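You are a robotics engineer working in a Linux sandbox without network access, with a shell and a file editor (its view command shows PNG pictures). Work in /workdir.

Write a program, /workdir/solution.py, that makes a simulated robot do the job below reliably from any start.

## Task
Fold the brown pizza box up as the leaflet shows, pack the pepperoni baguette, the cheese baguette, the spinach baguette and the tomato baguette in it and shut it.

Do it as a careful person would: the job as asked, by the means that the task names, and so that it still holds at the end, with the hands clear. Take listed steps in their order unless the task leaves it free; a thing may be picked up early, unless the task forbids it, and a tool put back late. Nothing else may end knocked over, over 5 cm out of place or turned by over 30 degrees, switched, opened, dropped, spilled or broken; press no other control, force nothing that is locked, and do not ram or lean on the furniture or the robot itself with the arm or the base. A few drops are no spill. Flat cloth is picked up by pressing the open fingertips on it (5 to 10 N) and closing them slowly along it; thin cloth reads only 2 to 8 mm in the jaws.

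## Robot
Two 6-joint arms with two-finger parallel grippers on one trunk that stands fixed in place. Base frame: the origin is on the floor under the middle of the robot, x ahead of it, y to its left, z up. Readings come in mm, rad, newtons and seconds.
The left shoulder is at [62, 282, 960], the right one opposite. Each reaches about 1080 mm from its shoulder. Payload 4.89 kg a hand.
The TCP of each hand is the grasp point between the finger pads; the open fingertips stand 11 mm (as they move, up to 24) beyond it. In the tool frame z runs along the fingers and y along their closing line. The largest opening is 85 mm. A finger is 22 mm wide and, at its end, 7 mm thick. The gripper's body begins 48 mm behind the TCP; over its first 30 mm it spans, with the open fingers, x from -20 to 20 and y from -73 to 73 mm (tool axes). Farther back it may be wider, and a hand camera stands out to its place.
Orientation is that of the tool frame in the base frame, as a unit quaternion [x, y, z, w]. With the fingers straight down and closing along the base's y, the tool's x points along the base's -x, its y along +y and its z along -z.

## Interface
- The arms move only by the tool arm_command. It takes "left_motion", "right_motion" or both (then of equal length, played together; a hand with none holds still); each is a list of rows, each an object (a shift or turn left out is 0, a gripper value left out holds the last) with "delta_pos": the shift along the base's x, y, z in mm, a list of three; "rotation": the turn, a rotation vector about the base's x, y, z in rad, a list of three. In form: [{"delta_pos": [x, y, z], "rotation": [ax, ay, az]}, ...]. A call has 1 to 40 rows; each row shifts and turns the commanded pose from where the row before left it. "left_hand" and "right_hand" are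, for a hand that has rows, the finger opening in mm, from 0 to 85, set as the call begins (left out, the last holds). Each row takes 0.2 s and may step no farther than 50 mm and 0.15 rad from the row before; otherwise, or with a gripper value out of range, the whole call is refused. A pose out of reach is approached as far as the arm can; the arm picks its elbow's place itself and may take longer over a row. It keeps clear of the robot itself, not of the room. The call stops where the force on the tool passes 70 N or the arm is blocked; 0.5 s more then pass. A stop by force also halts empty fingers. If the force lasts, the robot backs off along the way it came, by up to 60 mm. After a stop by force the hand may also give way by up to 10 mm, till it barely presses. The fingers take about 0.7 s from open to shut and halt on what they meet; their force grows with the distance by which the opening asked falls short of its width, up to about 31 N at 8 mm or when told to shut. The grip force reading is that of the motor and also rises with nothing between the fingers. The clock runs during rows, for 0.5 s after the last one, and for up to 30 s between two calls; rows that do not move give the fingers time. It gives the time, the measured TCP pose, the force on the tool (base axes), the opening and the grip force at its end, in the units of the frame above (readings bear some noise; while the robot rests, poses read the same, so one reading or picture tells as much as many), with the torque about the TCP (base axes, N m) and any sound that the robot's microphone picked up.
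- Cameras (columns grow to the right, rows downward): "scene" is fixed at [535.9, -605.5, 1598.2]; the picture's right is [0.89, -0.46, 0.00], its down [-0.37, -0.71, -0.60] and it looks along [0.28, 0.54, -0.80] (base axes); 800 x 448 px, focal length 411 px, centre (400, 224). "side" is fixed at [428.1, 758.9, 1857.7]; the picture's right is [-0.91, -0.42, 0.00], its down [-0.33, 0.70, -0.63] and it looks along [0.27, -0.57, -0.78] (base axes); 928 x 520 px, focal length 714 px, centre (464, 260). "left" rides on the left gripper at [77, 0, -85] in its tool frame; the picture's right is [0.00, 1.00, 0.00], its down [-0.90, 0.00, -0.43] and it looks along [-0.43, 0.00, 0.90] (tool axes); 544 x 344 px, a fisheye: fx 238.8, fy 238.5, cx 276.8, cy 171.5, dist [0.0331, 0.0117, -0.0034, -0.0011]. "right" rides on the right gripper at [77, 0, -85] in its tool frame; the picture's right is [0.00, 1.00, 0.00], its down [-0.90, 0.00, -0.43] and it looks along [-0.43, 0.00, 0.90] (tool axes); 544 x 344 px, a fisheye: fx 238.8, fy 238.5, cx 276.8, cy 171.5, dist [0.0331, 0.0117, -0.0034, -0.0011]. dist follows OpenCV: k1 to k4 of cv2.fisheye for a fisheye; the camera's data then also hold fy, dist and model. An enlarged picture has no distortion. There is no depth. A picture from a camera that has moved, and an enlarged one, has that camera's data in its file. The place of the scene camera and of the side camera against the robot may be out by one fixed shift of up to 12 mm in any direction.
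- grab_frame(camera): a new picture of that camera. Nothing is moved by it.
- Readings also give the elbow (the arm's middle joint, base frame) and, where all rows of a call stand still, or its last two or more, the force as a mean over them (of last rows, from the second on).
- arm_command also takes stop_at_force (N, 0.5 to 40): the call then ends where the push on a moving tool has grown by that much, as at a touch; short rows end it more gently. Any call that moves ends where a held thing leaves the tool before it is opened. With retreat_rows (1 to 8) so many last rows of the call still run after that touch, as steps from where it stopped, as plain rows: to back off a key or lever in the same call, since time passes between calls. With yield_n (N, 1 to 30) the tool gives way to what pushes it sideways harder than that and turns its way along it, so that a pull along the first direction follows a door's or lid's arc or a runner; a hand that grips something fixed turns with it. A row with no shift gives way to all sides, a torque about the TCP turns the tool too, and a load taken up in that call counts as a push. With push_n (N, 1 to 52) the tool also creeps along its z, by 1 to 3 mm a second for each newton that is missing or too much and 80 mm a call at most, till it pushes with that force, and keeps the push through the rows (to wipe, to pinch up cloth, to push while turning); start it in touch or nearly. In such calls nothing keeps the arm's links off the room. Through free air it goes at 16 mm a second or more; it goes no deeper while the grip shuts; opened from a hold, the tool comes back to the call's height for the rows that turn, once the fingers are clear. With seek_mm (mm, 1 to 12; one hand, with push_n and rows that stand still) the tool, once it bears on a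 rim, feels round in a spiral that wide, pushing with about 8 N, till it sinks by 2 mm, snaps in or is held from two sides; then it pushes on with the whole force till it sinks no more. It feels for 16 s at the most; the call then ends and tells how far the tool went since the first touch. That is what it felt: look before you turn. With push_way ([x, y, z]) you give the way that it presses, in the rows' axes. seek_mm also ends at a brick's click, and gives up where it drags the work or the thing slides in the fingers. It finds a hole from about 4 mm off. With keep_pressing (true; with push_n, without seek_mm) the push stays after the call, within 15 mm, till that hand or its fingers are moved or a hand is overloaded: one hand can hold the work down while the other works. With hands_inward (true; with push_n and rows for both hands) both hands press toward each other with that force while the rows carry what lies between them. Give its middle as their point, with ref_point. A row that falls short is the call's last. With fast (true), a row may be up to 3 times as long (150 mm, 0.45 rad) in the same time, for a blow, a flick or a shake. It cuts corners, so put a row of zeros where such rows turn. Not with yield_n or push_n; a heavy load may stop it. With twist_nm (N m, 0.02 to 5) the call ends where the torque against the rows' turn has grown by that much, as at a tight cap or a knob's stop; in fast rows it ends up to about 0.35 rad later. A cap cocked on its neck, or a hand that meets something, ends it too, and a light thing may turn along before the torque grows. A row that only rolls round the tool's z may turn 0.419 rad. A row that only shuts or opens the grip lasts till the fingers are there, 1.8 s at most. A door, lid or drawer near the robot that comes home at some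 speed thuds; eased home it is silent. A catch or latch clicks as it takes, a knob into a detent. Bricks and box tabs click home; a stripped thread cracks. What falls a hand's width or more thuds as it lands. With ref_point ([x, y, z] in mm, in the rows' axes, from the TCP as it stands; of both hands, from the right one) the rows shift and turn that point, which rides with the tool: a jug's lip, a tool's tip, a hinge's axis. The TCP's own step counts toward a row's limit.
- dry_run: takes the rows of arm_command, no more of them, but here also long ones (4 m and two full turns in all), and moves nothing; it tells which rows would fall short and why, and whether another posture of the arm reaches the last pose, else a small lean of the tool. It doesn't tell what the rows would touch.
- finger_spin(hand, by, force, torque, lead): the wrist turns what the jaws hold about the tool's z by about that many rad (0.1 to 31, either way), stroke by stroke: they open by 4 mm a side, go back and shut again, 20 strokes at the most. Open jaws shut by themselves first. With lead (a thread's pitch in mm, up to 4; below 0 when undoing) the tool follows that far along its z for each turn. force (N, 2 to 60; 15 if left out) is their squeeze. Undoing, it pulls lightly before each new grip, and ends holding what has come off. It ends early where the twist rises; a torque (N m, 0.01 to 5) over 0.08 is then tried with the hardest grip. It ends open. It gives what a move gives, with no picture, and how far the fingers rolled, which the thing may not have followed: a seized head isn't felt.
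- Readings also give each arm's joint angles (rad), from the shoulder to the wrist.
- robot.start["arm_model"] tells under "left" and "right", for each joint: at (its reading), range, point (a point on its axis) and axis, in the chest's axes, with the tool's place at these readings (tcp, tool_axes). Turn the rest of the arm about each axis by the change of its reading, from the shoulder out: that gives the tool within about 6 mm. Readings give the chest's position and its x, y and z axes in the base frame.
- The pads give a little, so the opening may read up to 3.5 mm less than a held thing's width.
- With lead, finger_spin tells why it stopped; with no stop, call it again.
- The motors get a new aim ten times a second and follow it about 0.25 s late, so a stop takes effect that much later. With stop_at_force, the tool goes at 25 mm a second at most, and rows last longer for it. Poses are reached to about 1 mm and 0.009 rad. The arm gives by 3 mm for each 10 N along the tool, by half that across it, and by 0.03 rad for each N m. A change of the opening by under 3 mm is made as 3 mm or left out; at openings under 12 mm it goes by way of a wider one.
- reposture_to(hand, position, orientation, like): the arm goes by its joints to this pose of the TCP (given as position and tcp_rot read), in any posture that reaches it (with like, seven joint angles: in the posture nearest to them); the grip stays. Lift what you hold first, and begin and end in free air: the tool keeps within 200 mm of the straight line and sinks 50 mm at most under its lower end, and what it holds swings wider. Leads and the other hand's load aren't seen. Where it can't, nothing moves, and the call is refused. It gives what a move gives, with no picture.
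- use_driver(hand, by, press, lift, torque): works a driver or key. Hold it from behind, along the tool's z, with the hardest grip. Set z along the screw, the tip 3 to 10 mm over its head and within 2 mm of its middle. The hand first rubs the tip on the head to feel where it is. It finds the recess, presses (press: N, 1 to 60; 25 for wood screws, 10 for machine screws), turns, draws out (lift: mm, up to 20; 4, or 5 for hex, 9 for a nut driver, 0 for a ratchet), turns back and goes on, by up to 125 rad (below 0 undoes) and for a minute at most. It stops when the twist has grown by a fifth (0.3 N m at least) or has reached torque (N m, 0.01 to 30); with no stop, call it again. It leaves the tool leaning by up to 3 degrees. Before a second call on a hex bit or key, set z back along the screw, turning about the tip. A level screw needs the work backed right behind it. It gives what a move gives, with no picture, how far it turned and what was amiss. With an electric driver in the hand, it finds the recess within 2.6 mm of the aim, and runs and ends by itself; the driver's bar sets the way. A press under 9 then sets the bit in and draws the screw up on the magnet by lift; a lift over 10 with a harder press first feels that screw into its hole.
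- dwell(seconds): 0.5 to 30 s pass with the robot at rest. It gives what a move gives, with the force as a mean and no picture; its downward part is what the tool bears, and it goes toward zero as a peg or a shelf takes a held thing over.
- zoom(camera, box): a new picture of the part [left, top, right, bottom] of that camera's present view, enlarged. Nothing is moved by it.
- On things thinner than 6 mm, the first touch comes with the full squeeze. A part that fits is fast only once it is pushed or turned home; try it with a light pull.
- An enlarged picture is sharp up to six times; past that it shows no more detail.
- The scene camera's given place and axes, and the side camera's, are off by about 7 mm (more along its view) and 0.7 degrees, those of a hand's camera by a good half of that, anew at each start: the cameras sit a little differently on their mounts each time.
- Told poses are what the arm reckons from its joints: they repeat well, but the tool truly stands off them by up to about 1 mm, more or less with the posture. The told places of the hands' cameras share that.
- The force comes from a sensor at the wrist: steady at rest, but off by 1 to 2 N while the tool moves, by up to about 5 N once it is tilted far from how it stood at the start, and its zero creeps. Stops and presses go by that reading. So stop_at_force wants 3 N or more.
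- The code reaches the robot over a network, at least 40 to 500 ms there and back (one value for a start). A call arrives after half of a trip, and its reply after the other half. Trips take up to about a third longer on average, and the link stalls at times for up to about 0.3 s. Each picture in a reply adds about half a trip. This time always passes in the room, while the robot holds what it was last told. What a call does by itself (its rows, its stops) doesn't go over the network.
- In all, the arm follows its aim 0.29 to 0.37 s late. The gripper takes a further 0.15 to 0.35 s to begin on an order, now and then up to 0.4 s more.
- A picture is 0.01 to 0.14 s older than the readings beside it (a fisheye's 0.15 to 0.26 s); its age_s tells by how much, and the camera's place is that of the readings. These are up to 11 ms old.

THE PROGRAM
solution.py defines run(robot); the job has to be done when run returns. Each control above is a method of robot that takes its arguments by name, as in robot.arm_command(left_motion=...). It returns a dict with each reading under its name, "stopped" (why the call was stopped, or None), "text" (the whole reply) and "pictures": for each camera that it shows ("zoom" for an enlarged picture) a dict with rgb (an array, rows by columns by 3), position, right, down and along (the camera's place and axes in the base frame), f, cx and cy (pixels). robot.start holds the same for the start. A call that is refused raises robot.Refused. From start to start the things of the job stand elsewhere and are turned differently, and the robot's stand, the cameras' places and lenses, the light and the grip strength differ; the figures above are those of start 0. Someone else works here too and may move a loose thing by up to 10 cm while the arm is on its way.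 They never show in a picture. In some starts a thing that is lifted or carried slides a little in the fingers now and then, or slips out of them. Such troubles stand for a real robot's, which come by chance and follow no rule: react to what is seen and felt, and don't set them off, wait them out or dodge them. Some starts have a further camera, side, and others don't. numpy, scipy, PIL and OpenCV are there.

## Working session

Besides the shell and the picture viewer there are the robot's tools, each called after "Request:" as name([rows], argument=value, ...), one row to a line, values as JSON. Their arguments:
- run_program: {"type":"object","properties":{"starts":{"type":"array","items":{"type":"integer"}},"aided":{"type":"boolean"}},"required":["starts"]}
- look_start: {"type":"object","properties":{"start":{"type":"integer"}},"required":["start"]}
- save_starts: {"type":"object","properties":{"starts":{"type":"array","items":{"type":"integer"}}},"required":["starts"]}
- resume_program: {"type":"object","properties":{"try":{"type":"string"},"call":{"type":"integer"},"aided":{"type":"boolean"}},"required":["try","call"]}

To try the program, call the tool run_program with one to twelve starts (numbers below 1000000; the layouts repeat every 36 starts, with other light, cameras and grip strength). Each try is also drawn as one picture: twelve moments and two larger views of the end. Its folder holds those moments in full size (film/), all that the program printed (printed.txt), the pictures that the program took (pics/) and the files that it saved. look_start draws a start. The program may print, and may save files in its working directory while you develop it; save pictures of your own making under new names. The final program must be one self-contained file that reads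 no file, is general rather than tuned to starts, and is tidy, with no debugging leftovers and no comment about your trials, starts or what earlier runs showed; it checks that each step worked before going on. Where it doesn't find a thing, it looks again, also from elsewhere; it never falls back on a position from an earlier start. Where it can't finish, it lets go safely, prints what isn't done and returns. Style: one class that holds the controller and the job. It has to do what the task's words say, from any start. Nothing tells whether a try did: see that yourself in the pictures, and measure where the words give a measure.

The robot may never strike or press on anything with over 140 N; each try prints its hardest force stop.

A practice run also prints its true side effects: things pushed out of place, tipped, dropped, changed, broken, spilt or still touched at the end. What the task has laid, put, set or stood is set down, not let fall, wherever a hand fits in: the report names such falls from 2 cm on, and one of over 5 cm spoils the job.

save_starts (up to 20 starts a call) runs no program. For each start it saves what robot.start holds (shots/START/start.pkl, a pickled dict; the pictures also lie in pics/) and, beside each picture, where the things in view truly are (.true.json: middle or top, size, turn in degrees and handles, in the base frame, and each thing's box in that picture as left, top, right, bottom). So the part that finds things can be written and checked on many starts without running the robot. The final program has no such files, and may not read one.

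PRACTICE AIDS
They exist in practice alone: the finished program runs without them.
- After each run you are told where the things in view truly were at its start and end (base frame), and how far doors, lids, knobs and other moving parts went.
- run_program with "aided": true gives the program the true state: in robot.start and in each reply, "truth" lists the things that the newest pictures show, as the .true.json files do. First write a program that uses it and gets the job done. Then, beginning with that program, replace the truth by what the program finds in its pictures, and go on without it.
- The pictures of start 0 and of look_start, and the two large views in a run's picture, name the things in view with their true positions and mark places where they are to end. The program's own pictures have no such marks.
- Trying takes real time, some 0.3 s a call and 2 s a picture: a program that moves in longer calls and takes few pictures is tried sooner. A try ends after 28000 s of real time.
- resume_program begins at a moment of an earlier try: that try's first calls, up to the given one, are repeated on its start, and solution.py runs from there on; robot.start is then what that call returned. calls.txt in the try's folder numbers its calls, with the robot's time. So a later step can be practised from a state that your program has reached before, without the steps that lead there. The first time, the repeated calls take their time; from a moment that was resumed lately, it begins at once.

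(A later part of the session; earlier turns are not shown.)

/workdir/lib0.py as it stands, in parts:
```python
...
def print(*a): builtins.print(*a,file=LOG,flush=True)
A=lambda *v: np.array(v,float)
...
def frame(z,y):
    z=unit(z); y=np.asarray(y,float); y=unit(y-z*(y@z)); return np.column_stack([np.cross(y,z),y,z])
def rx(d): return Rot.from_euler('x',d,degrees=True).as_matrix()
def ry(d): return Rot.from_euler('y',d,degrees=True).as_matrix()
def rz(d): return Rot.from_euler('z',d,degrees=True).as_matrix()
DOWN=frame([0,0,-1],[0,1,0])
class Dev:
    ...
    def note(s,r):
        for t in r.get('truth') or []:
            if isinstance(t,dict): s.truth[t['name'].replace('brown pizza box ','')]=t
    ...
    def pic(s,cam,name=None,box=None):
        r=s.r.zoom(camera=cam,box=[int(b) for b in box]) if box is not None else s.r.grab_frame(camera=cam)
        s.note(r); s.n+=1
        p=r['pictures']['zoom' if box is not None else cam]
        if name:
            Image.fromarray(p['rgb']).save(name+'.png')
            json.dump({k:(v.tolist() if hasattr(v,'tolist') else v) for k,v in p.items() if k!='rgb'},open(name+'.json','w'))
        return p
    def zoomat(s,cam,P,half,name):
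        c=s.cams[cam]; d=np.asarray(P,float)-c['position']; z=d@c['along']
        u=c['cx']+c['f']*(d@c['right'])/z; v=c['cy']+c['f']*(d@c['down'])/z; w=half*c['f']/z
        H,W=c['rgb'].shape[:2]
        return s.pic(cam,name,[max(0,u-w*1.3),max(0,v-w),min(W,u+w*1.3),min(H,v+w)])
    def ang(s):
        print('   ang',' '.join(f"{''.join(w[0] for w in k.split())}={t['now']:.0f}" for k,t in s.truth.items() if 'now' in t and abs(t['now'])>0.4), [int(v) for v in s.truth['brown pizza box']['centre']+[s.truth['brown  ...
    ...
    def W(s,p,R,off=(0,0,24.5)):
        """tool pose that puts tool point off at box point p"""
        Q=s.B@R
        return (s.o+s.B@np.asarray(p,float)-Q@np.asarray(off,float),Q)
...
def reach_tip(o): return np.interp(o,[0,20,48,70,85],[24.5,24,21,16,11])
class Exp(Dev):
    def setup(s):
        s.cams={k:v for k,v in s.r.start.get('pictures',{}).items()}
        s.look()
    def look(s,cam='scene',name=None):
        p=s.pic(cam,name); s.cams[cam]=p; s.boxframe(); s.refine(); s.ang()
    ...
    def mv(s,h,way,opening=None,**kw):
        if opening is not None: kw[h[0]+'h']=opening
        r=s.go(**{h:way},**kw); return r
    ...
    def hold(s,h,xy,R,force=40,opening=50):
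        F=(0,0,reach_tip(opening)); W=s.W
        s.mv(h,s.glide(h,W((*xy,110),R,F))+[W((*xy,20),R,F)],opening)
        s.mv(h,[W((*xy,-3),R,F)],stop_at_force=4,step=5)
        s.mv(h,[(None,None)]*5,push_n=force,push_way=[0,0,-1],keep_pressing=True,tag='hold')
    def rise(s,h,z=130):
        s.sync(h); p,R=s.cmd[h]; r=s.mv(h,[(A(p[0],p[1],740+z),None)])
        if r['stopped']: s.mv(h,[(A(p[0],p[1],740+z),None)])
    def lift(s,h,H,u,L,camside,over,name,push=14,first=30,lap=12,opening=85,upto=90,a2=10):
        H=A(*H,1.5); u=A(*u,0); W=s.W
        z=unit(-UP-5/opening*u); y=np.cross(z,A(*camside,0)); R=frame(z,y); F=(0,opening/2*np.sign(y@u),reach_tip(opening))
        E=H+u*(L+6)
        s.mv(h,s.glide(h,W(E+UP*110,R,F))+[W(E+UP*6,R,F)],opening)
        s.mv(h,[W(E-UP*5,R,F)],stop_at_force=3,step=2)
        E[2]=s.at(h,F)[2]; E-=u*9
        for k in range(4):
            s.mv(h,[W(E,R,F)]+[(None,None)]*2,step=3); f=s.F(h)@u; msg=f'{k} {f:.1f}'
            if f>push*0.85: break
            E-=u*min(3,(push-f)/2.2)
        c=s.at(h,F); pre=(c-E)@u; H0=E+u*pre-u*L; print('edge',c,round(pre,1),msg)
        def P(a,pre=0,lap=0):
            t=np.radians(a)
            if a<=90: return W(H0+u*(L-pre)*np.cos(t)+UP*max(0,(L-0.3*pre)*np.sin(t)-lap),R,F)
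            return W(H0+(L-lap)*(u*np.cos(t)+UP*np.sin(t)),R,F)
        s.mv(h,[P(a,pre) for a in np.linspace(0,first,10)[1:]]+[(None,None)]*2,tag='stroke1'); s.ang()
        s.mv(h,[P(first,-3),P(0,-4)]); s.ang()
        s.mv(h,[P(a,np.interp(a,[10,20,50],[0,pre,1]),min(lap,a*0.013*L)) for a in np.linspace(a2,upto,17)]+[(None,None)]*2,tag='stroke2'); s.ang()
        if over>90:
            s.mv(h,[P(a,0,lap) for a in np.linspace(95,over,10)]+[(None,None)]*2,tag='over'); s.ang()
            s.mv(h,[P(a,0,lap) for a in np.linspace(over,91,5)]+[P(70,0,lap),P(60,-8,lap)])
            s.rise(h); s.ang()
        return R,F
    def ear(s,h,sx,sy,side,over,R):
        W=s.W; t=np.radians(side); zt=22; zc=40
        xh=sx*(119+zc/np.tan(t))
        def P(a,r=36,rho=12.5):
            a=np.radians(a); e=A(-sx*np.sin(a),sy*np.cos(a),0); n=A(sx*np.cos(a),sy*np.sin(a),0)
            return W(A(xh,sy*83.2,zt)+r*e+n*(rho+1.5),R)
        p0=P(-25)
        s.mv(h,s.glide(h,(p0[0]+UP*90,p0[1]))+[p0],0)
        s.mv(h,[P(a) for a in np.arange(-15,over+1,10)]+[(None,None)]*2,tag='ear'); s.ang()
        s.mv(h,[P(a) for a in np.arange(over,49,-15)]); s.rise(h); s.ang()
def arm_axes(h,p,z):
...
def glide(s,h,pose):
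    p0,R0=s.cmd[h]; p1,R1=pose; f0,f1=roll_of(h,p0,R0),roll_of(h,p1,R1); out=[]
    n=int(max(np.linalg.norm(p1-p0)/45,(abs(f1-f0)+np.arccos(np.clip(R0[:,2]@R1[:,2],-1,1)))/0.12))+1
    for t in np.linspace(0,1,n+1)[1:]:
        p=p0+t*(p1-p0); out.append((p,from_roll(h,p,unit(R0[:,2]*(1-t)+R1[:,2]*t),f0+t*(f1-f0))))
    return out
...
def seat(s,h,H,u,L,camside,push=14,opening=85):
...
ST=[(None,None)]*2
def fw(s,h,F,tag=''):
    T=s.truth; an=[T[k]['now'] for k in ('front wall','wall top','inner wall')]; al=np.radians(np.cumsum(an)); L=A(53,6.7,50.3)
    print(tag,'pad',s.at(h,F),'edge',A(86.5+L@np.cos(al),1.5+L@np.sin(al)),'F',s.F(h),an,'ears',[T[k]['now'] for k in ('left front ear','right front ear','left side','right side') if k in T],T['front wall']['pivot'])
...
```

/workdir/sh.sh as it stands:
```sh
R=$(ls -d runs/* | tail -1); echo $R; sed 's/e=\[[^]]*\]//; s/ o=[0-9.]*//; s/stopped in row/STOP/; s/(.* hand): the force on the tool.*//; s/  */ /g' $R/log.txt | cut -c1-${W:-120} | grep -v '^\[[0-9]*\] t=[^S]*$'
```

```bash
cd /workdir
cat > e5.py <<'EOF'
def run(robot):
    d=Exp(robot); d.setup(); W=d.W; d.pic('left')
    R=rz(90)@DOWN
    def P(a,sx=-1,r=42,rho=8):
        t=np.radians(a); return W(A(sx*119,-20,1.5)+r*A(sx*np.cos(t),0,np.sin(t))+(rho+1.5)*A(sx*np.sin(t),0,0),R)
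    d.mv('right',d.glide('right',W((-175,-20,100),R))+[P(40)],0)
    def fold(a,lo,n,sx=-1):
        for k in range(n):
            d.mv('right',[P(b,sx) for b in np.linspace(lo,a,5)]+ST[:1]+[P(b,sx) for b in np.linspace(a,lo,5)]+ST[:1])
        d.mv('right',[P(b,sx) for b in np.linspace(lo,a,5)]+ST,tag=f'fold{a},{lo},{n}'); d.ang()
        d.mv('right',[P(b,sx) for b in np.linspace(a,40,9)]+ST); d.ang()
    fold(138,60,0); fold(138,115,4); fold(138,60,2); fold(138,60,2); fold(138,60,2); fold(138,60,4); fold(138,60,4)
EOF
cat lib0.py e5.py > solution.py; sed -n 14,22p runs/020_start14/calls.txt
```

```text
14 34.1 s arm_command
15 36.4 s arm_command
16 37.9 s arm_command
17 39.6 s arm_command
18 42.6 s arm_command
19 45.7 s arm_command
20 48.8 s arm_command
21 51.9 s arm_command
22 54.9 s arm_command
```

Request:
resume_program(try="020_start14", call=16, aided=true)

```text
start 14: the program ran to its end; ended at 137 s after 35 calls; force stops 0; side effects: snack box is still touched; picture: runs/021_start14/film.png
truly, at the start (base frame, mm): brown pizza box middle [713.0, -110.0, 741.0], turned 172.0 degrees; pepperoni baguette middle [664.0, 251.0, 757.0], turned -108.0 degrees; brown pizza box inside top [713.0, -112.0, 743.0], turned 172.0 degrees; cheese baguette middle [739.0, 224.0, 757.0], turned -113.0 degrees; spinach baguette middle [814.0, 196.0, 757.0], turned -109.0 degrees; tomato baguette middle [889.0, 168.0, 757.0], turned -111.0 degrees; brown pizza box right back ear middle [553.0, -201.0, 741.0], turned to 0.0 degrees (shut 90.0, open 0.0); brown pizza box right side middle [569.0, -89.0, 741.0], turned to 0.0 degrees (shut 90.0, open 0.0); brown pizza box right lid wing middle [547.0, -313.0, 741.0], turned to 0.0 degrees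 (shut 90.0, open 0.0); brown pizza box back wall middle [697.0, -223.0, 741.0], turned to -0.0 degrees (shut 90.0, open 0.0); brown pizza box right front ear middle [586.0, 22.0, 741.0], turned to -0.0 degrees (shut 90.0, open 0.0); brown pizza box lid middle [681.0, -329.0, 741.0], turned to 0.0 degrees (shut 90.0, open 0.0); baguette board middle [777.0, 210.0, 744.0], turned -110.0 degrees; brown pizza box front wall middle [730.0, 2.0, 741.0], turned to -0.0 degrees (shut 90.0, open 0.0); brown pizza box inner wall middle [738.0, 60.0, 741.0], turned to -0.0 degrees (shut 90.0, open 0.0); brown pizza box wall top middle [734.0, 31.0, 741.0], turned to -0.0 degrees (shut 90.0, open 0.0)
truly, at the end (base frame, mm): brown pizza box middle [719.0, -110.0, 741.0], turned 172.0 degrees; pepperoni baguette middle [664.0, 251.0, 757.0], turned -108.0 degrees; brown pizza box inside top [718.0, -112.0, 743.0], turned 172.0 degrees; cheese baguette middle [739.0, 224.0, 757.0], turned -113.0 degrees; spinach baguette middle [814.0, 196.0, 757.0], turned -109.0 degrees; tomato baguette middle [889.0, 168.0, 757.0], turned -111.0 degrees; brown pizza box right side middle [596.0, -94.0, 768.0], turned to 80.5 degrees (shut 90.0, open 0.0); brown pizza box front wall middle [734.0, 2.0, 742.0], turned to 0.0 degrees (shut 90.0, open 0.0); brown pizza box wall top middle [737.0, 32.0, 742.0], turned to -0.0 degrees (shut 90.0, open 0.0); brown pizza box right back ear middle [581.0, -206.0, 768.0], turned to -1.2 degrees (shut 90.0, open 0.0); brown pizza box inner wall middle [741.0, 61.0, 742.0], turned to -0.0 degrees (shut 90.0, open 0.0); brown pizza box right front ear middle [611.0, 18.0, 768.0], turned to -1.2 degrees (shut 90.0, open 0.0); brown pizza box left front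 ear middle [878.0, -18.0, 742.0], turned to 0.0 degrees (shut 90.0, open 0.0); brown pizza box left side middle [863.0, -130.0, 742.0], turned to 0.0 degrees (shut 90.0, open 0.0); brown pizza box back wall middle [704.0, -223.0, 741.0], turned to 0.0 degrees (shut 90.0, open 0.0); brown pizza box right lid wing middle [555.0, -315.0, 742.0], turned to 0.0 degrees (shut 90.0, open 0.0)
truly, parts that move: brown pizza box right back ear turns from 90 (shut) to 0 (open) degrees: 0 at the start, -2.8 to 0 on the way, -1.2 at the end; brown pizza box right side turns from 90 (shut) to 0 (open) degrees: 0 at the start, 0 to 135.9 on the way, 80.5 at the end; brown pizza box right lid wing turns from 90 (shut) to 0 (open) degrees: 0 at the start, 0 to 0 on the way, 0 at the end; brown pizza box back wall turns from 90 (shut) to 0 (open) degrees: -0 at the start, -0 to -0 on the way, 0 at the end; brown pizza box right front ear turns from 90 (shut) to 0 (open) degrees: -0 at the start, -2.8 to -0 on the way, -1.2 at the end; brown pizza box lid turns from 90 (shut) to 0 (open) degrees: 0 at the start, 0 to 0 on the way, -0 at the end; brown pizza box front wall turns from 90 (shut) to 0 (open) degrees: -0 at the start, -0 to 0.1 on the way, 0 at the end; brown pizza box inner wall turns from 90 (shut) to 0 (open) degrees: -0 at the start, -0 to -0 on the way, -0 at the end
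```

```bash
cd /workdir && W=170 sh sh.sh
```

```text
runs/021_start14
 ang rs=61 [717, -110, 741, 172]
[4] fold138,60,0 t=42.6 r tip=[-94.3 -19.5 31.1] F=[-1.5 0.6 5.3] 
 ang rs=136 rfe=-2 rbe=-2 [718, -110, 741, 172]
 ang rs=71 rfe=-1 rbe=-1 [718, -110, 741, 172]
[10] fold138,115,4 t=61.3 r tip=[-95.3 -19.6 29.7] F=[-5. 1.4 1.7] 
 ang rs=136 rfe=-3 rbe=-3 [718, -110, 741, 172]
 ang rs=78 rfe=-1 rbe=-1 [718, -110, 741, 172]
[14] fold138,60,2 t=73.2 r tip=[-95.1 -19.4 29.9] F=[-4.9 1.3 1.1] 
 ang rs=136 rfe=-2 rbe=-2 [718, -110, 741, 172]
 ang rs=79 rfe=-1 rbe=-1 [718, -110, 741, 172]
[18] fold138,60,2 t=85.1 r tip=[-94.9 -19.1 29.7] F=[-5.8 1.2 1.5] 
 ang rs=136 rfe=-2 rbe=-2 [718, -110, 741, 172]
 ang rs=80 rfe=-1 rbe=-1 [718, -110, 741, 172]
[22] fold138,60,2 t=97.0 r tip=[-95.2 -19.3 29.5] F=[-5.5 0.3 1.5] 
 ang rs=136 rfe=-3 rbe=-3 [718, -110, 741, 172]
 ang rs=80 rfe=-1 rbe=-1 [718, -110, 741, 172]
[28] fold138,60,4 t=115.4 r tip=[-94.7 -18.9 29.9] F=[-4.1 0.3 1.5] 
 ang rs=136 rfe=-2 rbe=-2 [718, -110, 741, 172]
 ang rs=80 rfe=-1 rbe=-1 [718, -110, 741, 172]
[34] fold138,60,4 t=133.8 r tip=[-95. -19.5 29.4] F=[-5.2 -0.1 1.5] 
 ang rs=136 rfe=-2 rbe=-2 [718, -110, 741, 172]
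 ang rs=80 rfe=-1 rbe=-1 [719, -110, 741, 172]
```

```bash
cd /workdir
python3 - <<'EOF'
s=open('lib0.py').read()
s=s.replace("tag='over'); s.ang()\n","tag='over'); s.note(s.r.dwell(seconds=8)); s.ang()\n")
s=s.replace("tag='ear'); s.ang()\n","tag='ear'); s.note(s.r.dwell(seconds=6)); s.ang()\n")
s=s.replace("p0=P(-25)","p0=P(-35)").replace("np.arange(-15,over+1,10)","np.linspace(-25,over,17)")
open('lib0.py','w').write(s)
EOF
cat > e6.py <<'EOF'
def run(robot):
    d=Exp(robot); d.setup(); W=d.W
    RL=rx(-35)@rz(90)@DOWN
    d.hold('left',(0,50),RL)
    d.pic('left')
    d.lift('right',(-119,-20),(-1,0),53,(0,-1),152,'right side')
    d.lift('right',(119,-20),(1,0),53,(0,-1),152,'left side')
    d.look('scene')
    R=rz(90)@DOWN
    d.ear('right',-1,-1,85,140,R)
    d.ear('right',1,-1,85,140,R)
    d.rise('left',200); d.rise('right',200)
    d.mv('left',d.glide('left',W((0,200,200),rz(-90)@DOWN)))
    d.look('scene')
    RR=rx(35)@rz(-90)@DOWN
    d.hold('right',(0,-55),RR)
    d.pic('right')
    R=rx(-10)@rz(-90)@DOWN
    d.ear('left',-1,1,85,140,R)
    d.ear('left',1,1,85,140,ry(-12)@R)
    d.look('side'); d.pic('left')
    R,F,H0,pre=d.seat('left',(0,86.5),(0,1),110,(-1,0),opening=50)
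    def P(a,r,dz=0):
        t=np.radians(a); return W(H0+A(0,r*np.cos(t),max(0,r*np.sin(t)-dz)),R,F)
    r1=lambda a: np.interp(a,[0,22,45],[110-pre,108-pre,97])
    d.mv('left',[P(a,r1(a)) for a in np.linspace(0,29,12)[1:]]+ST*6); d.fw('left',F,'s1')
    d.mv('left',[P(27,108),P(15,113),P(0,115)]+ST); d.fw('left',F,'back')
    r2=lambda a: np.interp(a,[0,22,45,70,85,100],[110-pre,108-pre,101,99,88,85])
    a0=0
    for a1 in (0,35,70,85,100,110):
        d.mv('left',[P(a,r2(a)) for a in np.linspace(a0,a1,8)[1:]]+ST); a0=a1; d.fw('left',F,a1)
    d.note(robot.dwell(seconds=5)); d.fw('left',F,'dwell')
    d.mv('left',[P(a,90) for a in np.linspace(100,70,4)[1:]]+[W((0,150,130),R,F)]+ST,tag='out'); d.fw('left',F,'out')
EOF
cat lib0.py e6.py > solution.py
```

```text
(no output)
```

Request:
run_program(starts=[14], aided=true)

```text
start 14: the program ran to its end; ended at 226 s after 74 calls; force stops 0; side effects: snack box is still touched; picture: runs/022_start14/film.png
truly, at the start (base frame, mm): brown pizza box middle [713.0, -110.0, 741.0], turned 172.0 degrees; pepperoni baguette middle [664.0, 251.0, 757.0], turned -108.0 degrees; brown pizza box inside top [713.0, -112.0, 743.0], turned 172.0 degrees; cheese baguette middle [739.0, 224.0, 757.0], turned -113.0 degrees; spinach baguette middle [814.0, 196.0, 757.0], turned -109.0 degrees; tomato baguette middle [889.0, 168.0, 757.0], turned -111.0 degrees; brown pizza box right back ear middle [553.0, -201.0, 741.0], turned to 0.0 degrees (shut 90.0, open 0.0); brown pizza box right side middle [569.0, -89.0, 741.0], turned to 0.0 degrees (shut 90.0, open 0.0); brown pizza box right lid wing middle [547.0, -313.0, 741.0], turned to 0.0 degrees (shut 90.0, open 0.0); brown pizza box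 back wall middle [697.0, -223.0, 741.0], turned to -0.0 degrees (shut 90.0, open 0.0); brown pizza box right front ear middle [586.0, 22.0, 741.0], turned to -0.0 degrees (shut 90.0, open 0.0); brown pizza box lid middle [681.0, -329.0, 741.0], turned to 0.0 degrees (shut 90.0, open 0.0); baguette board middle [777.0, 210.0, 744.0], turned -110.0 degrees; brown pizza box front wall middle [730.0, 2.0, 741.0], turned to -0.0 degrees (shut 90.0, open 0.0); brown pizza box inner wall middle [738.0, 60.0, 741.0], turned to -0.0 degrees (shut 90.0, open 0.0); brown pizza box wall top middle [734.0, 31.0, 741.0], turned to -0.0 degrees (shut 90.0, open 0.0)
truly, at the end (base frame, mm): brown pizza box middle [739.0, -102.0, 741.0], turned 178.0 degrees; pepperoni baguette middle [665.0, 252.0, 757.0], turned -107.0 degrees; brown pizza box inside top [739.0, -104.0, 743.0], turned 178.0 degrees; cheese baguette middle [741.0, 226.0, 757.0], turned -112.0 degrees; spinach baguette middle [816.0, 200.0, 757.0], turned -108.0 degrees; tomato baguette middle [892.0, 174.0, 757.0], turned -110.0 degrees; brown pizza box back wall middle [734.0, -215.0, 742.0], turned to 0.2 degrees (shut 90.0, open 0.0); brown pizza box inner wall middle [744.0, 28.0, 813.0], turned to 1.3 degrees (shut 90.0, open 0.0); brown pizza box wall top middle [744.0, 21.0, 785.0], turned to 26.2 degrees (shut 90.0, open 0.0); brown pizza box right back ear middle [614.0, -209.0, 769.0], turned to 12.4 degrees (shut 90.0, open 0.0); brown pizza box front wall middle [743.0, 2.0, 761.0], turned to 48.5 degrees (shut 90.0, open 0.0); brown pizza box right side middle [613.0, -97.0, 767.0], turned to 74.7 degrees (shut 90.0, open 0.0); brown pizza box left back ear middle [866.0, -219.0, 766.0], turned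 to -13.1 degrees (shut 90.0, open 0.0); brown pizza box left side middle [864.0, -107.0, 767.0], turned to 76.1 degrees (shut 90.0, open 0.0); brown pizza box lid middle [730.0, -323.0, 742.0], turned to -0.2 degrees (shut 90.0, open 0.0); brown pizza box right front ear middle [645.0, -14.0, 775.0], turned to 89.2 degrees (shut 90.0, open 0.0)
truly, parts that move: brown pizza box right back ear turns from 90 (shut) to 0 (open) degrees: 0 at the start, -26.5 to 27.6 on the way, 12.4 at the end; brown pizza box right side turns from 90 (shut) to 0 (open) degrees: 0 at the start, 0 to 145.8 on the way, 74.7 at the end; brown pizza box right lid wing turns from 90 (shut) to 0 (open) degrees: 0 at the start, 0 to 0.2 on the way, 0.2 at the end; brown pizza box back wall turns from 90 (shut) to 0 (open) degrees: -0 at the start, -13.2 to 0.5 on the way, 0.2 at the end; brown pizza box right front ear turns from 90 (shut) to 0 (open) degrees: -0 at the start, -26.6 to 150.4 on the way, 89.2 at the end; brown pizza box lid turns from 90 (shut) to 0 (open) degrees: 0 at the start, -0.2 to 0 on the way, -0.2 at the end; brown pizza box front wall turns from 90 (shut) to 0 (open) degrees: -0 at the start, -0 to 82.9 on the way, 48.5 at the end; brown pizza box inner wall turns from 90 (shut) to 0 (open) degrees: -0 at the start, -1.1 to 14.3 on the way, 1.3 at the end
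```

```bash
cd /workdir && W=170 sh sh.sh | grep -v STOP; tail -2 $(ls -d runs/* | tail -1)/calls.txt
```

```text
runs/022_start14
 ang [713, -110, 741, 172]
[4] hold t=9.7 l tip=[ 1.2 47.1 5.2] F=[-8.6 1.1 39.2] 
edge [-169.4 -20.2 -0.3] 5.6 2 12.3
[11] stroke1 t=24.9 r tip=[-118.8 -20.7 12.7] F=[-10.8 -1.4 0.2] 
 ang rs=28 [717, -110, 741, 172]
 ang rs=8 [717, -110, 741, 172]
[13] stroke2 t=30.8 r tip=[-74.4 -19.6 30.1] F=[-4.4 1.5 1.1] 
 ang rs=88 [717, -110, 741, 172]
[14] over t=34.1 r tip=[-39.2 -19.3 13.3] F=[-7.5 -0.3 10.9] 
 ang rbe=-26 rs=146 rfe=-27 [718, -110, 741, 172]
 ang rbe=-12 rs=86 rfe=-12 [718, -110, 741, 172]
edge [173.9 -20.6 1.3] 4.9 0 15.1
[20] stroke1 t=57.8 r tip=[122.9 -20.9 15.6] F=[ 8.8 -3.5 0.2] 
 ang rbe=-12 rs=86 rfe=-12 ls=31 [716, -110, 741, 172]
 ang rbe=-12 rs=86 rfe=-12 ls=11 [716, -110, 741, 172]
[22] stroke2 t=63.7 r tip=[ 79.2 -20.1 29.7] F=[ 4.2 -2.1 0.2] 
 ang rbe=-12 rs=86 rfe=-12 ls=90 [716, -110, 741, 172]
[23] over t=67.0 r tip=[ 46.1 -20.4 13.5] F=[ 7.7 -3.2 9.1] 
 ang rbe=-12 rs=86 rfe=-12 lfe=-26 ls=146 lbe=-26 [716, -110, 741, 172]
 ang rbe=-12 rs=86 rfe=-12 lfe=-11 ls=86 lbe=-11 [716, -110, 741, 172]
 ang rbe=-12 rs=86 rfe=-12 lfe=-11 ls=86 lbe=-11 [716, -110, 741, 172]
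[28] ear t=87.5 r tip=[-92.7 -78. 26.7] F=[-26.5 -36.8 19.5] SHORT 
 ang rbe=26 rs=118 bw=-13 rfe=-12 fw=3 lfe=-11 ls=86 lbe=-11 [741, -89, 746, 171]
 ang rbe=12 rs=86 rfe=-12 fw=1 lfe=-11 ls=86 lbe=-11 [743, -96, 741, 174]
[31] t=102.0 r tip=[ 165.5 -104.4 46.5] F=[16.6 -3. 40.8] SHORT 
[32] ear t=106.6 r tip=[ 87.6 -64.6 21.8] F=[-0.4 -0.1 -0.3] 
 ang rbe=12 rs=86 rfe=-12 fw=1 lfe=-11 ls=86 lbe=-6 [741, -101, 741, 175]
 ang rbe=12 rs=86 rfe=-12 fw=1 lfe=-11 ls=86 lbe=-6 [741, -101, 741, 175]
 ang rbe=12 rs=86 rfe=-12 fw=1 lfe=-11 ls=86 lbe=-6 [735, -100, 742, 176]
[42] hold t=141.5 r tip=[ -1.3 -52. 4.6] F=[-7. 1.5 38. ] 
[45] ear t=151.6 l tip=[-89.7 64.8 23.3] F=[0.6 0.7 0.7] 
 ang rbe=12 rs=75 rfe=150 wt=1 lfe=-11 ls=86 lbe=-6 [743, -105, 741, 174]
 ang rbe=12 rs=75 rfe=89 wt=1 lfe=-11 ls=86 lbe=-6 [743, -105, 741, 174]
[48] t=166.2 l tip=[162.2 104.6 46.6] F=[13.2 -1.8 37. ] SHORT 
[49] ear t=170.8 l tip=[92.1 65.3 29.4] F=[ 5.3 2.4 10.6] 
 ang rbe=12 rs=75 rfe=89 lfe=-28 ls=147 lbe=-28 [740, -106, 741, 175]
 ang rbe=12 rs=75 rfe=89 lfe=-7 ls=88 lbe=-14 [738, -100, 741, 178]
 ang rbe=12 rs=75 rfe=89 lfe=-7 ls=88 lbe=-14 [738, -100, 741, 178]
edge [ 0.3 194.4 0.9] 4.9 2 12.8
s1 pad [ 0.6 176. 51.7] edge [178.6 52. ] F [0.5 8.5 2. ] [11.2, 21.2, 14.3] ears [-11.5, 89.0, 86.9, 74.6] [742.0, -15.0, 741.0]
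back pad [ -0. 199.1 1. ] edge [196.3 6.1] F [-0.7 -0.3 0.8] [0.1, 5.4, -1.1] ears [-11.5, 89.0, 86.8, 74.6] [742.0, -15.0, 741.0]
0 pad [ 0.1 193.4 1.1] edge [196.3 6.4] F [-0.6 10.6 1.2] [-0.0, 5.9, -1.1] ears [-10.0, 89.0, 86.8, 74.6] [742.0, -15.0, 742.0]
35 pad [ 0.2 169.2 60.3] edge [170.6 64.2] F [-1.1 4.6 -0.2] [18.8, 23.5, 12.5] ears [-16.2, 89.0, 85.5, 74.6] [742.0, -15.0, 742.0]
70 pad [ 0.2 119.3 95.5] edge [120.5 101.3] F [-0.9 3.1 1.8] [54.2, 23.2, 10.9] ears [-16.2, 89.0, 77.2, 74.6] [742.0, -15.0, 741.0]
85 pad [ 0.6 93. 91.2] edge [ 90.2 105.2] F [-0.3 3.4 3.9] [68.1, 27.9, 11.8] ears [-16.2, 89.0, 75.6, 74.6] [742.0, -15.0, 742.0]
100 pad [ 0.3 70.3 87.3] edge [63. 97.5] F [0.2 3.2 4.3] [76.9, 41.2, 12.0] ears [-16.2, 89.0, 73.0, 74.6] [742.0, -15.0, 742.0]
110 pad [ 0.7 56.4 82.8] edge [48.2 89.1] F [-0.6 4. 3. ] [82.9, 48.8, 11.7] ears [-16.2, 91.9, 71.6, 74.7] [742.0, -15.0, 743.0]
dwell pad [ 0.7 56.4 82.8] edge [48.3 89.2] F [-0.6 4. 3. ] [82.9, 48.8, 11.5] ears [-16.2, 92.0, 71.5, 74.7] [743.0, -15.0, 743.0]
[67] out t=225.4 l tip=[ 0.3 124.3 128.5] F=[-0.8 -0.2 0.2] 
out pad [ 0.3 149.6 129.9] edge [135.2 96.6] F [-0.8 -0.2 0.2] [48.7, 26.2, 1.3] ears [-16.2, 89.2, 76.1, 74.7] [743.0, -15.0, 741.0]
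73 223.1 s dwell
74 225.4 s arm_command
```

```bash
cd /workdir
sed -n 26,34p runs/022_start14/calls.txt
python3 - <<'EOF'
s=open('lib0.py').read()
s=s.replace("zt=22; zc=40","zt=13; zc=22").replace("def P(a,r=36,rho=12.5):","def P(a,r=46,rho=12.5):")
s=s.replace("s.mv(h,[P(a) for a in np.linspace(-25,over,17)]+","s.mv(h,[P(a) for a in np.linspace(-25,25,7)]+[(None,None)]*2,tag='ear0'); s.ang(); s.mv(h,[P(a) for a in np.linspace(35,over,13)]+")
open('lib0.py','w').write(s)
s=open('e6.py').read().split('\n')
open('e7.py','w').write('\n'.join(s[:2]+["    d.pic('left')"]+s[8:]).replace(',85,140,',',88,135,'))
EOF
cat lib0.py e7.py > solution.py; head -8 e7.py
```

```text
26 78.0 s arm_command
27 79.5 s arm_command
28 79.8 s grab_frame
29 82.8 s arm_command
30 87.5 s arm_command
31 94.2 s dwell
32 96.6 s arm_command
33 98.1 s arm_command
34 102.0 s arm_command
def run(robot):
    d=Exp(robot); d.setup(); W=d.W
    d.pic('left')
    R=rz(90)@DOWN
    d.ear('right',-1,-1,88,135,R)
    d.ear('right',1,-1,88,135,R)
    d.rise('left',200); d.rise('right',200)
    d.mv('left',d.glide('left',W((0,200,200),rz(-90)@DOWN)))
```

Request:
resume_program(try="022_start14", call=27, aided=true)

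```text
start 14: the program ran to its end; ended at 230 s after 51 calls; force stops 0; side effects: snack box is still touched; picture: runs/023_start14/film.png
truly, at the start (base frame, mm): brown pizza box middle [713.0, -110.0, 741.0], turned 172.0 degrees; pepperoni baguette middle [664.0, 251.0, 757.0], turned -108.0 degrees; brown pizza box inside top [713.0, -112.0, 743.0], turned 172.0 degrees; cheese baguette middle [739.0, 224.0, 757.0], turned -113.0 degrees; spinach baguette middle [814.0, 196.0, 757.0], turned -109.0 degrees; tomato baguette middle [889.0, 168.0, 757.0], turned -111.0 degrees; brown pizza box right back ear middle [553.0, -201.0, 741.0], turned to 0.0 degrees (shut 90.0, open 0.0); brown pizza box right side middle [569.0, -89.0, 741.0], turned to 0.0 degrees (shut 90.0, open 0.0); brown pizza box right lid wing middle [547.0, -313.0, 741.0], turned to 0.0 degrees (shut 90.0, open 0.0); brown pizza box back wall middle [697.0, -223.0, 741.0], turned to -0.0 degrees (shut 90.0, open 0.0); brown pizza box right front ear middle [586.0, 22.0, 741.0], turned to -0.0 degrees (shut 90.0, open 0.0); brown pizza box lid middle [681.0, -329.0, 741.0], turned to 0.0 degrees (shut 90.0, open 0.0); baguette board middle [777.0, 210.0, 744.0], turned -110.0 degrees; brown pizza box front wall middle [730.0, 2.0, 741.0], turned to -0.0 degrees (shut 90.0, open 0.0); brown pizza box inner wall middle [738.0, 60.0, 741.0], turned to -0.0 degrees (shut 90.0, open 0.0); brown pizza box wall top middle [734.0, 31.0, 741.0], turned to -0.0 degrees (shut 90.0, open 0.0)
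truly, at the end (base frame, mm): brown pizza box middle [719.0, -113.0, 741.0], turned 172.0 degrees; pepperoni baguette middle [664.0, 251.0, 757.0], turned -108.0 degrees; brown pizza box inside top [718.0, -114.0, 743.0], turned 172.0 degrees; cheese baguette middle [739.0, 224.0, 757.0], turned -113.0 degrees; spinach baguette middle [814.0, 196.0, 757.0], turned -109.0 degrees; tomato baguette middle [889.0, 168.0, 757.0], turned -111.0 degrees; brown pizza box back wall middle [703.0, -225.0, 742.0], turned to 0.0 degrees (shut 90.0, open 0.0); brown pizza box inner wall middle [737.0, 16.0, 815.0], turned to 1.4 degrees (shut 90.0, open 0.0); brown pizza box right back ear middle [611.0, -186.0, 773.0], turned to 81.7 degrees (shut 90.0, open 0.0); brown pizza box left back ear middle [804.0, -213.0, 775.0], turned to 80.3 degrees (shut 90.0, open 0.0); brown pizza box wall top middle [735.0, 5.0, 788.0], turned to 12.6 degrees (shut 90.0, open 0.0); brown pizza box front wall middle [733.0, -11.0, 763.0], turned to 53.9 degrees (shut 90.0, open 0.0); brown pizza box right side middle [595.0, -95.0, 768.0], turned to 78.0 degrees (shut 90.0, open 0.0); brown pizza box left side middle [843.0, -130.0, 767.0], turned to 74.7 degrees (shut 90.0, open 0.0); brown pizza box lid middle [688.0, -332.0, 742.0], turned to -0.0 degrees (shut 90.0, open 0.0); brown pizza box right front ear middle [635.0, -11.0, 773.0], turned to 79.3 degrees (shut 90.0, open 0.0)
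truly, parts that move: brown pizza box right back ear turns from 90 (shut) to 0 (open) degrees: 0 at the start, -26.5 to 139.9 on the way, 81.7 at the end; brown pizza box right side turns from 90 (shut) to 0 (open) degrees: 0 at the start, 0 to 145.8 on the way, 78 at the end; brown pizza box right lid wing turns from 90 (shut) to 0 (open) degrees: 0 at the start, 0 to 0 on the way, 0 at the end; brown pizza box back wall turns from 90 (shut) to 0 (open) degrees: -0 at the start, -0 to -0 on the way, 0 at the end; brown pizza box right front ear turns from 90 (shut) to 0 (open) degrees: -0 at the start, -26.6 to 135.3 on the way, 79.3 at the end; brown pizza box lid turns from 90 (shut) to 0 (open) degrees: 0 at the start, 0 to 0 on the way, -0 at the end; brown pizza box front wall turns from 90 (shut) to 0 (open) degrees: -0 at the start, -0 to 95.8 on the way, 53.9 at the end; brown pizza box inner wall turns from 90 (shut) to 0 (open) degrees: -0 at the start, -1.1 to 14.3 on the way, 1.4 at the end
```

```bash
cd /workdir && W=170 sh sh.sh | grep -v STOP; tail -2 $(ls -d runs/* | tail -1)/calls.txt
```

```text
runs/023_start14
 ang ls=86 rs=86 rfe=-12 lfe=-11 lbe=-11 rbe=-12 [716, -110, 741, 172]
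[4] ear0 t=85.8 r tip=[-114.2 -130.8 13.1] F=[-1.7 -0.2 -0.6] 
 ang ls=86 rs=93 rfe=-12 lfe=-11 lbe=-11 rbe=24 [716, -110, 741, 172]
[5] ear t=89.7 r tip=[-78. -59.7 13.3] F=[ 0. -0.3 0.9] 
 ang ls=86 rs=89 rfe=-12 lfe=-11 lbe=-11 rbe=139 [716, -110, 741, 172]
 ang ls=86 rs=85 rfe=-12 lfe=-11 lbe=-11 rbe=82 [717, -110, 741, 172]
[9] ear0 t=106.5 r tip=[ 113.3 -130.1 13.1] F=[ 1.3 -0.1 -0.2] 
 ang ls=92 rs=85 rfe=-12 lfe=-11 lbe=26 rbe=82 [717, -110, 741, 172]
[10] ear t=110.4 r tip=[ 77.8 -60. 13.5] F=[-0.6 -0.9 0.7] 
 ang ls=88 rs=85 rfe=-12 lfe=-11 lbe=137 rbe=82 [717, -110, 741, 172]
 ang ls=83 rs=85 rfe=-12 lfe=-11 lbe=80 rbe=82 [717, -110, 741, 172]
 ang ls=83 rs=85 rfe=-12 lfe=-11 lbe=80 rbe=82 [717, -110, 742, 172]
[20] hold t=144.5 r tip=[ 1.4 -52.5 4.7] F=[-4.8 3.8 39.1] 
[23] ear0 t=151.9 l tip=[-114.7 130.5 14.8] F=[-2. 0.8 -0.2] 
 ang ls=83 rs=91 rfe=23 lfe=-11 lbe=80 rbe=82 [717, -111, 741, 172]
[24] ear t=155.8 l tip=[-77.6 60.6 15.3] F=[-0.2 1. 0.8] 
 ang ls=83 rs=87 rfe=135 lfe=-11 lbe=80 rbe=82 [717, -111, 741, 172]
 ang ls=83 rs=85 rfe=79 lfe=-11 lbe=80 rbe=82 [717, -111, 741, 172]
[28] ear0 t=172.7 l tip=[112.1 130.1 12.9] F=[-0.4 0.8 0.5] 
 ang ls=90 rs=85 rfe=79 lfe=32 lbe=80 rbe=82 [717, -111, 741, 172]
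[29] ear t=176.5 l tip=[76.8 60.2 12.6] F=[-1. 1.2 0.8] 
 ang ls=87 rs=85 rfe=79 lfe=132 lbe=80 rbe=82 [718, -111, 741, 172]
 ang ls=85 rs=85 rfe=79 lfe=78 lbe=80 rbe=82 [718, -111, 741, 172]
 ang ls=85 rs=85 rfe=79 lfe=78 lbe=80 rbe=82 [718, -111, 741, 172]
edge [ -0. 195.3 0.6] 4.6 1 12.2
s1 pad [ 0.1 177.8 51.3] edge [179.5 51.7] F [-0.6 9.6 2.9] [12.1, 18.8, 14.3] ears [77.6, 79.3, 85.3, 84.9] [730.0, -26.0, 742.0]
back pad [ 0.4 200.5 1.2] edge [196.4 4.1] F [-0.4 -0.2 0.8] [0.0, 3.6, -1.1] ears [77.6, 79.3, 85.3, 84.9] [730.0, -26.0, 742.0]
0 pad [ 0.4 194.6 0.8] edge [196.4 4.3] F [-1.1 9.9 0.5] [-0.0, 3.8, -1.1] ears [77.6, 79.3, 85.3, 84.9] [730.0, -27.0, 742.0]
35 pad [ 0.6 171.2 60.6] edge [172. 63.1] F [-1.1 6.7 1.9] [18.8, 21.3, 13.0] ears [77.6, 79.3, 85.3, 84.9] [730.0, -27.0, 742.0]
70 pad [ 0.2 119.9 94.9] edge [120.2 102.4] F [-0. 3. 1.4] [56.5, 20.7, 9.4] ears [82.0, 82.6, 81.4, 82.3] [731.0, -27.0, 742.0]
85 pad [ 0. 93.2 89.1] edge [ 89.7 109. ] F [-0.8 2.8 2.5] [75.8, 17.8, 7.1] ears [86.4, 86.7, 80.6, 81.5] [731.0, -27.0, 742.0]
100 pad [ 0.3 71.4 85.9] edge [ 62.4 106.4] F [-0.4 3.1 3.4] [90.8, 17.8, 6.4] ears [92.5, 92.7, 80.6, 81.5] [731.0, -27.0, 742.0]
110 pad [ 0.4 58.4 81.2] edge [44.7 97.1] F [1.5 6.3 1.4] [94.7, 26.7, 11.1] ears [121.4, 127.4, 79.1, 80.5] [731.0, -27.0, 742.0]
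dwell pad [ 0.4 58.4 81.2] edge [43.8 97.2] F [1.5 6.3 1.4] [95.8, 26.5, 9.9] ears [117.0, 127.7, 75.0, 78.2] [731.0, -27.0, 742.0]
[46] out t=229.7 l tip=[ 0.7 125.2 128.5] F=[-0.2 -0.5 0. ] 
out pad [ 0.6 150.5 129.9] edge [139.3 97.1] F [-0.1 -0.5 0. ] [53.9, 12.6, 1.4] ears [117.0, 79.3, 74.7, 78.0] [731.0, -27.0, 742.0]
77 227.4 s dwell
78 229.7 s arm_command
```

```bash
cd /workdir
sed -n 58,68p runs/023_start14/calls.txt
cat > e8.py <<'EOF'
def run(robot):
    d=Exp(robot); d.setup(); W=d.W; d.look('side'); d.pic('left')
    R,F,H0,pre=d.seat('left',(0,86.5),(0,1),110,(-1,0),opening=50)
    def P(a,r,dz=0):
        t=np.radians(a); return W(H0+A(0,r*np.cos(t),max(0,r*np.sin(t)-dz)),R,F)
    r1=lambda a: np.interp(a,[0,22,45],[110-pre,108-pre,97])
    d.mv('left',[P(a,r1(a)) for a in np.linspace(0,30,12)[1:]]+ST*8); d.fw('left',F,'s1')
    d.mv('left',[P(27,108),P(15,113),P(0,115)]+ST); d.fw('left',F,'back')
    r2=lambda a: np.interp(a,[0,22,45,70,90,110,122],[110-pre,108-pre,97,89,83,78,74])
    a0=0
    for a1 in (0,45,90,110,122):
        d.mv('left',[P(a,r2(a)) for a in np.linspace(a0,a1,9)[1:]]+ST); a0=a1; d.fw('left',F,a1)
    d.note(robot.dwell(seconds=5)); d.fw('left',F,'dwell')
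    d.mv('left',[P(110,82),P(95,90),P(80,110),W((0,150,130),R,F)]+ST,tag='out'); d.fw('left',F,'out')
    R0=frame([0,0,-1],np.cross([0,0,-1],[-1,0,0])); sg=np.sign(R0[1,1])
    def U(y,z,lam,w): return W((0,y,z),rx(-lam)@R0,(0,-sg*w/2,reach_tip(w)))
    def show(w,tag): d.fw('left',(0,-sg*w/2,reach_tip(w)),tag); r=d.last; print('     ',r['left_opening'],r['left_finger_force'],[l[:80] for l in r['text'].split('\n') if 'sound' in l or 'click' in l])
    d.mv('left',[U(150,120,30,46),U(140,85,30,46)],46)
    for y,z,lam,w in ((100,86,30,46),(75,81,30,46),(58,70,25,46),(50,57,20,46),(50,48,15,44),(54,40,10,38),(59,33,6,32),(65,27,3,26),(72,22,0,19),(78,18,0,12),(83,18,0,0)):
        d.mv('left',[U(y,z,lam,w)]+ST,w,step=6); show(w,(y,z))
        if (y,z)==(54,40): d.zoomat('side',d.o+d.B@A(0,70,40),140,'fa')
    d.mv('left',ST*2); show(w,'end')
    d.zoomat('side',d.o+d.B@A(0,70,40),140,'fb')
    d.mv('left',ST*2,30); show(30,'open')
    d.rise('left',150); show(30,'up')
    d.zoomat('side',d.o+d.B@A(0,70,40),140,'fc')
EOF
cat lib0.py e8.py > solution.py
```

```text
58 172.7 s arm_command
59 176.5 s arm_command
60 183.3 s dwell
61 185.3 s arm_command
62 187.7 s arm_command
63 187.9 s grab_frame
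64 188.3 s grab_frame
65 193.1 s arm_command
66 194.9 s arm_command
67 196.7 s arm_command
68 198.2 s arm_command
```

Request:
resume_program(try="023_start14", call=62, aided=true)

```text
start 14: the program ran to its end; ended at 258 s after 34 calls; force stops 0; side effects: snack box is still touched; picture: runs/024_start14/film.png
truly, at the start (base frame, mm): brown pizza box middle [713.0, -110.0, 741.0], turned 172.0 degrees; pepperoni baguette middle [664.0, 251.0, 757.0], turned -108.0 degrees; brown pizza box inside top [713.0, -112.0, 743.0], turned 172.0 degrees; cheese baguette middle [739.0, 224.0, 757.0], turned -113.0 degrees; spinach baguette middle [814.0, 196.0, 757.0], turned -109.0 degrees; tomato baguette middle [889.0, 168.0, 757.0], turned -111.0 degrees; brown pizza box right back ear middle [553.0, -201.0, 741.0], turned to 0.0 degrees (shut 90.0, open 0.0); brown pizza box right side middle [569.0, -89.0, 741.0], turned to 0.0 degrees (shut 90.0, open 0.0); brown pizza box right lid wing middle [547.0, -313.0, 741.0], turned to 0.0 degrees (shut 90.0, open 0.0); brown pizza box back wall middle [697.0, -223.0, 741.0], turned to -0.0 degrees (shut 90.0, open 0.0); brown pizza box right front ear middle [586.0, 22.0, 741.0], turned to -0.0 degrees (shut 90.0, open 0.0); brown pizza box lid middle [681.0, -329.0, 741.0], turned to 0.0 degrees (shut 90.0, open 0.0); baguette board middle [777.0, 210.0, 744.0], turned -110.0 degrees; brown pizza box front wall middle [730.0, 2.0, 741.0], turned to -0.0 degrees (shut 90.0, open 0.0); brown pizza box inner wall middle [738.0, 60.0, 741.0], turned to -0.0 degrees (shut 90.0, open 0.0); brown pizza box wall top middle [734.0, 31.0, 741.0], turned to -0.0 degrees (shut 90.0, open 0.0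)
truly, at the end (base frame, mm): brown pizza box middle [719.0, -112.0, 741.0], turned 172.0 degrees; pepperoni baguette middle [664.0, 251.0, 757.0], turned -108.0 degrees; brown pizza box inside top [719.0, -114.0, 743.0], turned 172.0 degrees; cheese baguette middle [739.0, 224.0, 757.0], turned -113.0 degrees; spinach baguette middle [814.0, 196.0, 757.0], turned -109.0 degrees; tomato baguette middle [889.0, 168.0, 757.0], turned -111.0 degrees; brown pizza box back wall middle [703.0, -224.0, 742.0], turned to 0.0 degrees (shut 90.0, open 0.0); brown pizza box inner wall middle [732.0, -15.0, 805.0], turned to 35.6 degrees (shut 90.0, open 0.0); brown pizza box left back ear middle [798.0, -212.0, 770.0], turned to 80.3 degrees (shut 90.0, open 0.0); brown pizza box right back ear middle [616.0, -186.0, 770.0], turned to 81.7 degrees (shut 90.0, open 0.0); brown pizza box wall top middle [735.0, 6.0, 786.0], turned to 56.2 degrees (shut 90.0, open 0.0); brown pizza box front wall middle [733.0, -10.0, 762.0], turned to 50.7 degrees (shut 90.0, open 0.0); brown pizza box left side middle [838.0, -128.0, 768.0], turned to 86.4 degrees (shut 90.0, open 0.0); brown pizza box right side middle [599.0, -96.0, 768.0], turned to 86.6 degrees (shut 90.0, open 0.0); brown pizza box right front ear middle [640.0, -14.0, 770.0], turned to 84.5 degrees (shut 90.0, open 0.0); brown pizza box left front ear middle [821.0, -39.0, 770.0], turned to 84.3 degrees (shut 90.0, open 0.0)
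truly, parts that move: brown pizza box right back ear turns from 90 (shut) to 0 (open) degrees: 0 at the start, -11.6 to 139.9 on the way, 81.7 at the end; brown pizza box right side turns from 90 (shut) to 0 (open) degrees: 0 at the start, 0 to 92.7 on the way, 86.6 at the end; brown pizza box right lid wing turns from 90 (shut) to 0 (open) degrees: 0 at the start, 0 to 0 on the way, 0 at the end; brown pizza box back wall turns from 90 (shut) to 0 (open) degrees: -0 at the start, -0 to -0 on the way, 0 at the end; brown pizza box right front ear turns from 90 (shut) to 0 (open) degrees: -0 at the start, -11.6 to 135.3 on the way, 84.5 at the end; brown pizza box lid turns from 90 (shut) to 0 (open) degrees: 0 at the start, 0 to 0 on the way, -0 at the end; brown pizza box front wall turns from 90 (shut) to 0 (open) degrees: -0 at the start, -0 to 89 on the way, 50.7 at the end; brown pizza box inner wall turns from 90 (shut) to 0 (open) degrees: -0 at the start, -1.1 to 64.3 on the way, 35.6 at the end
```

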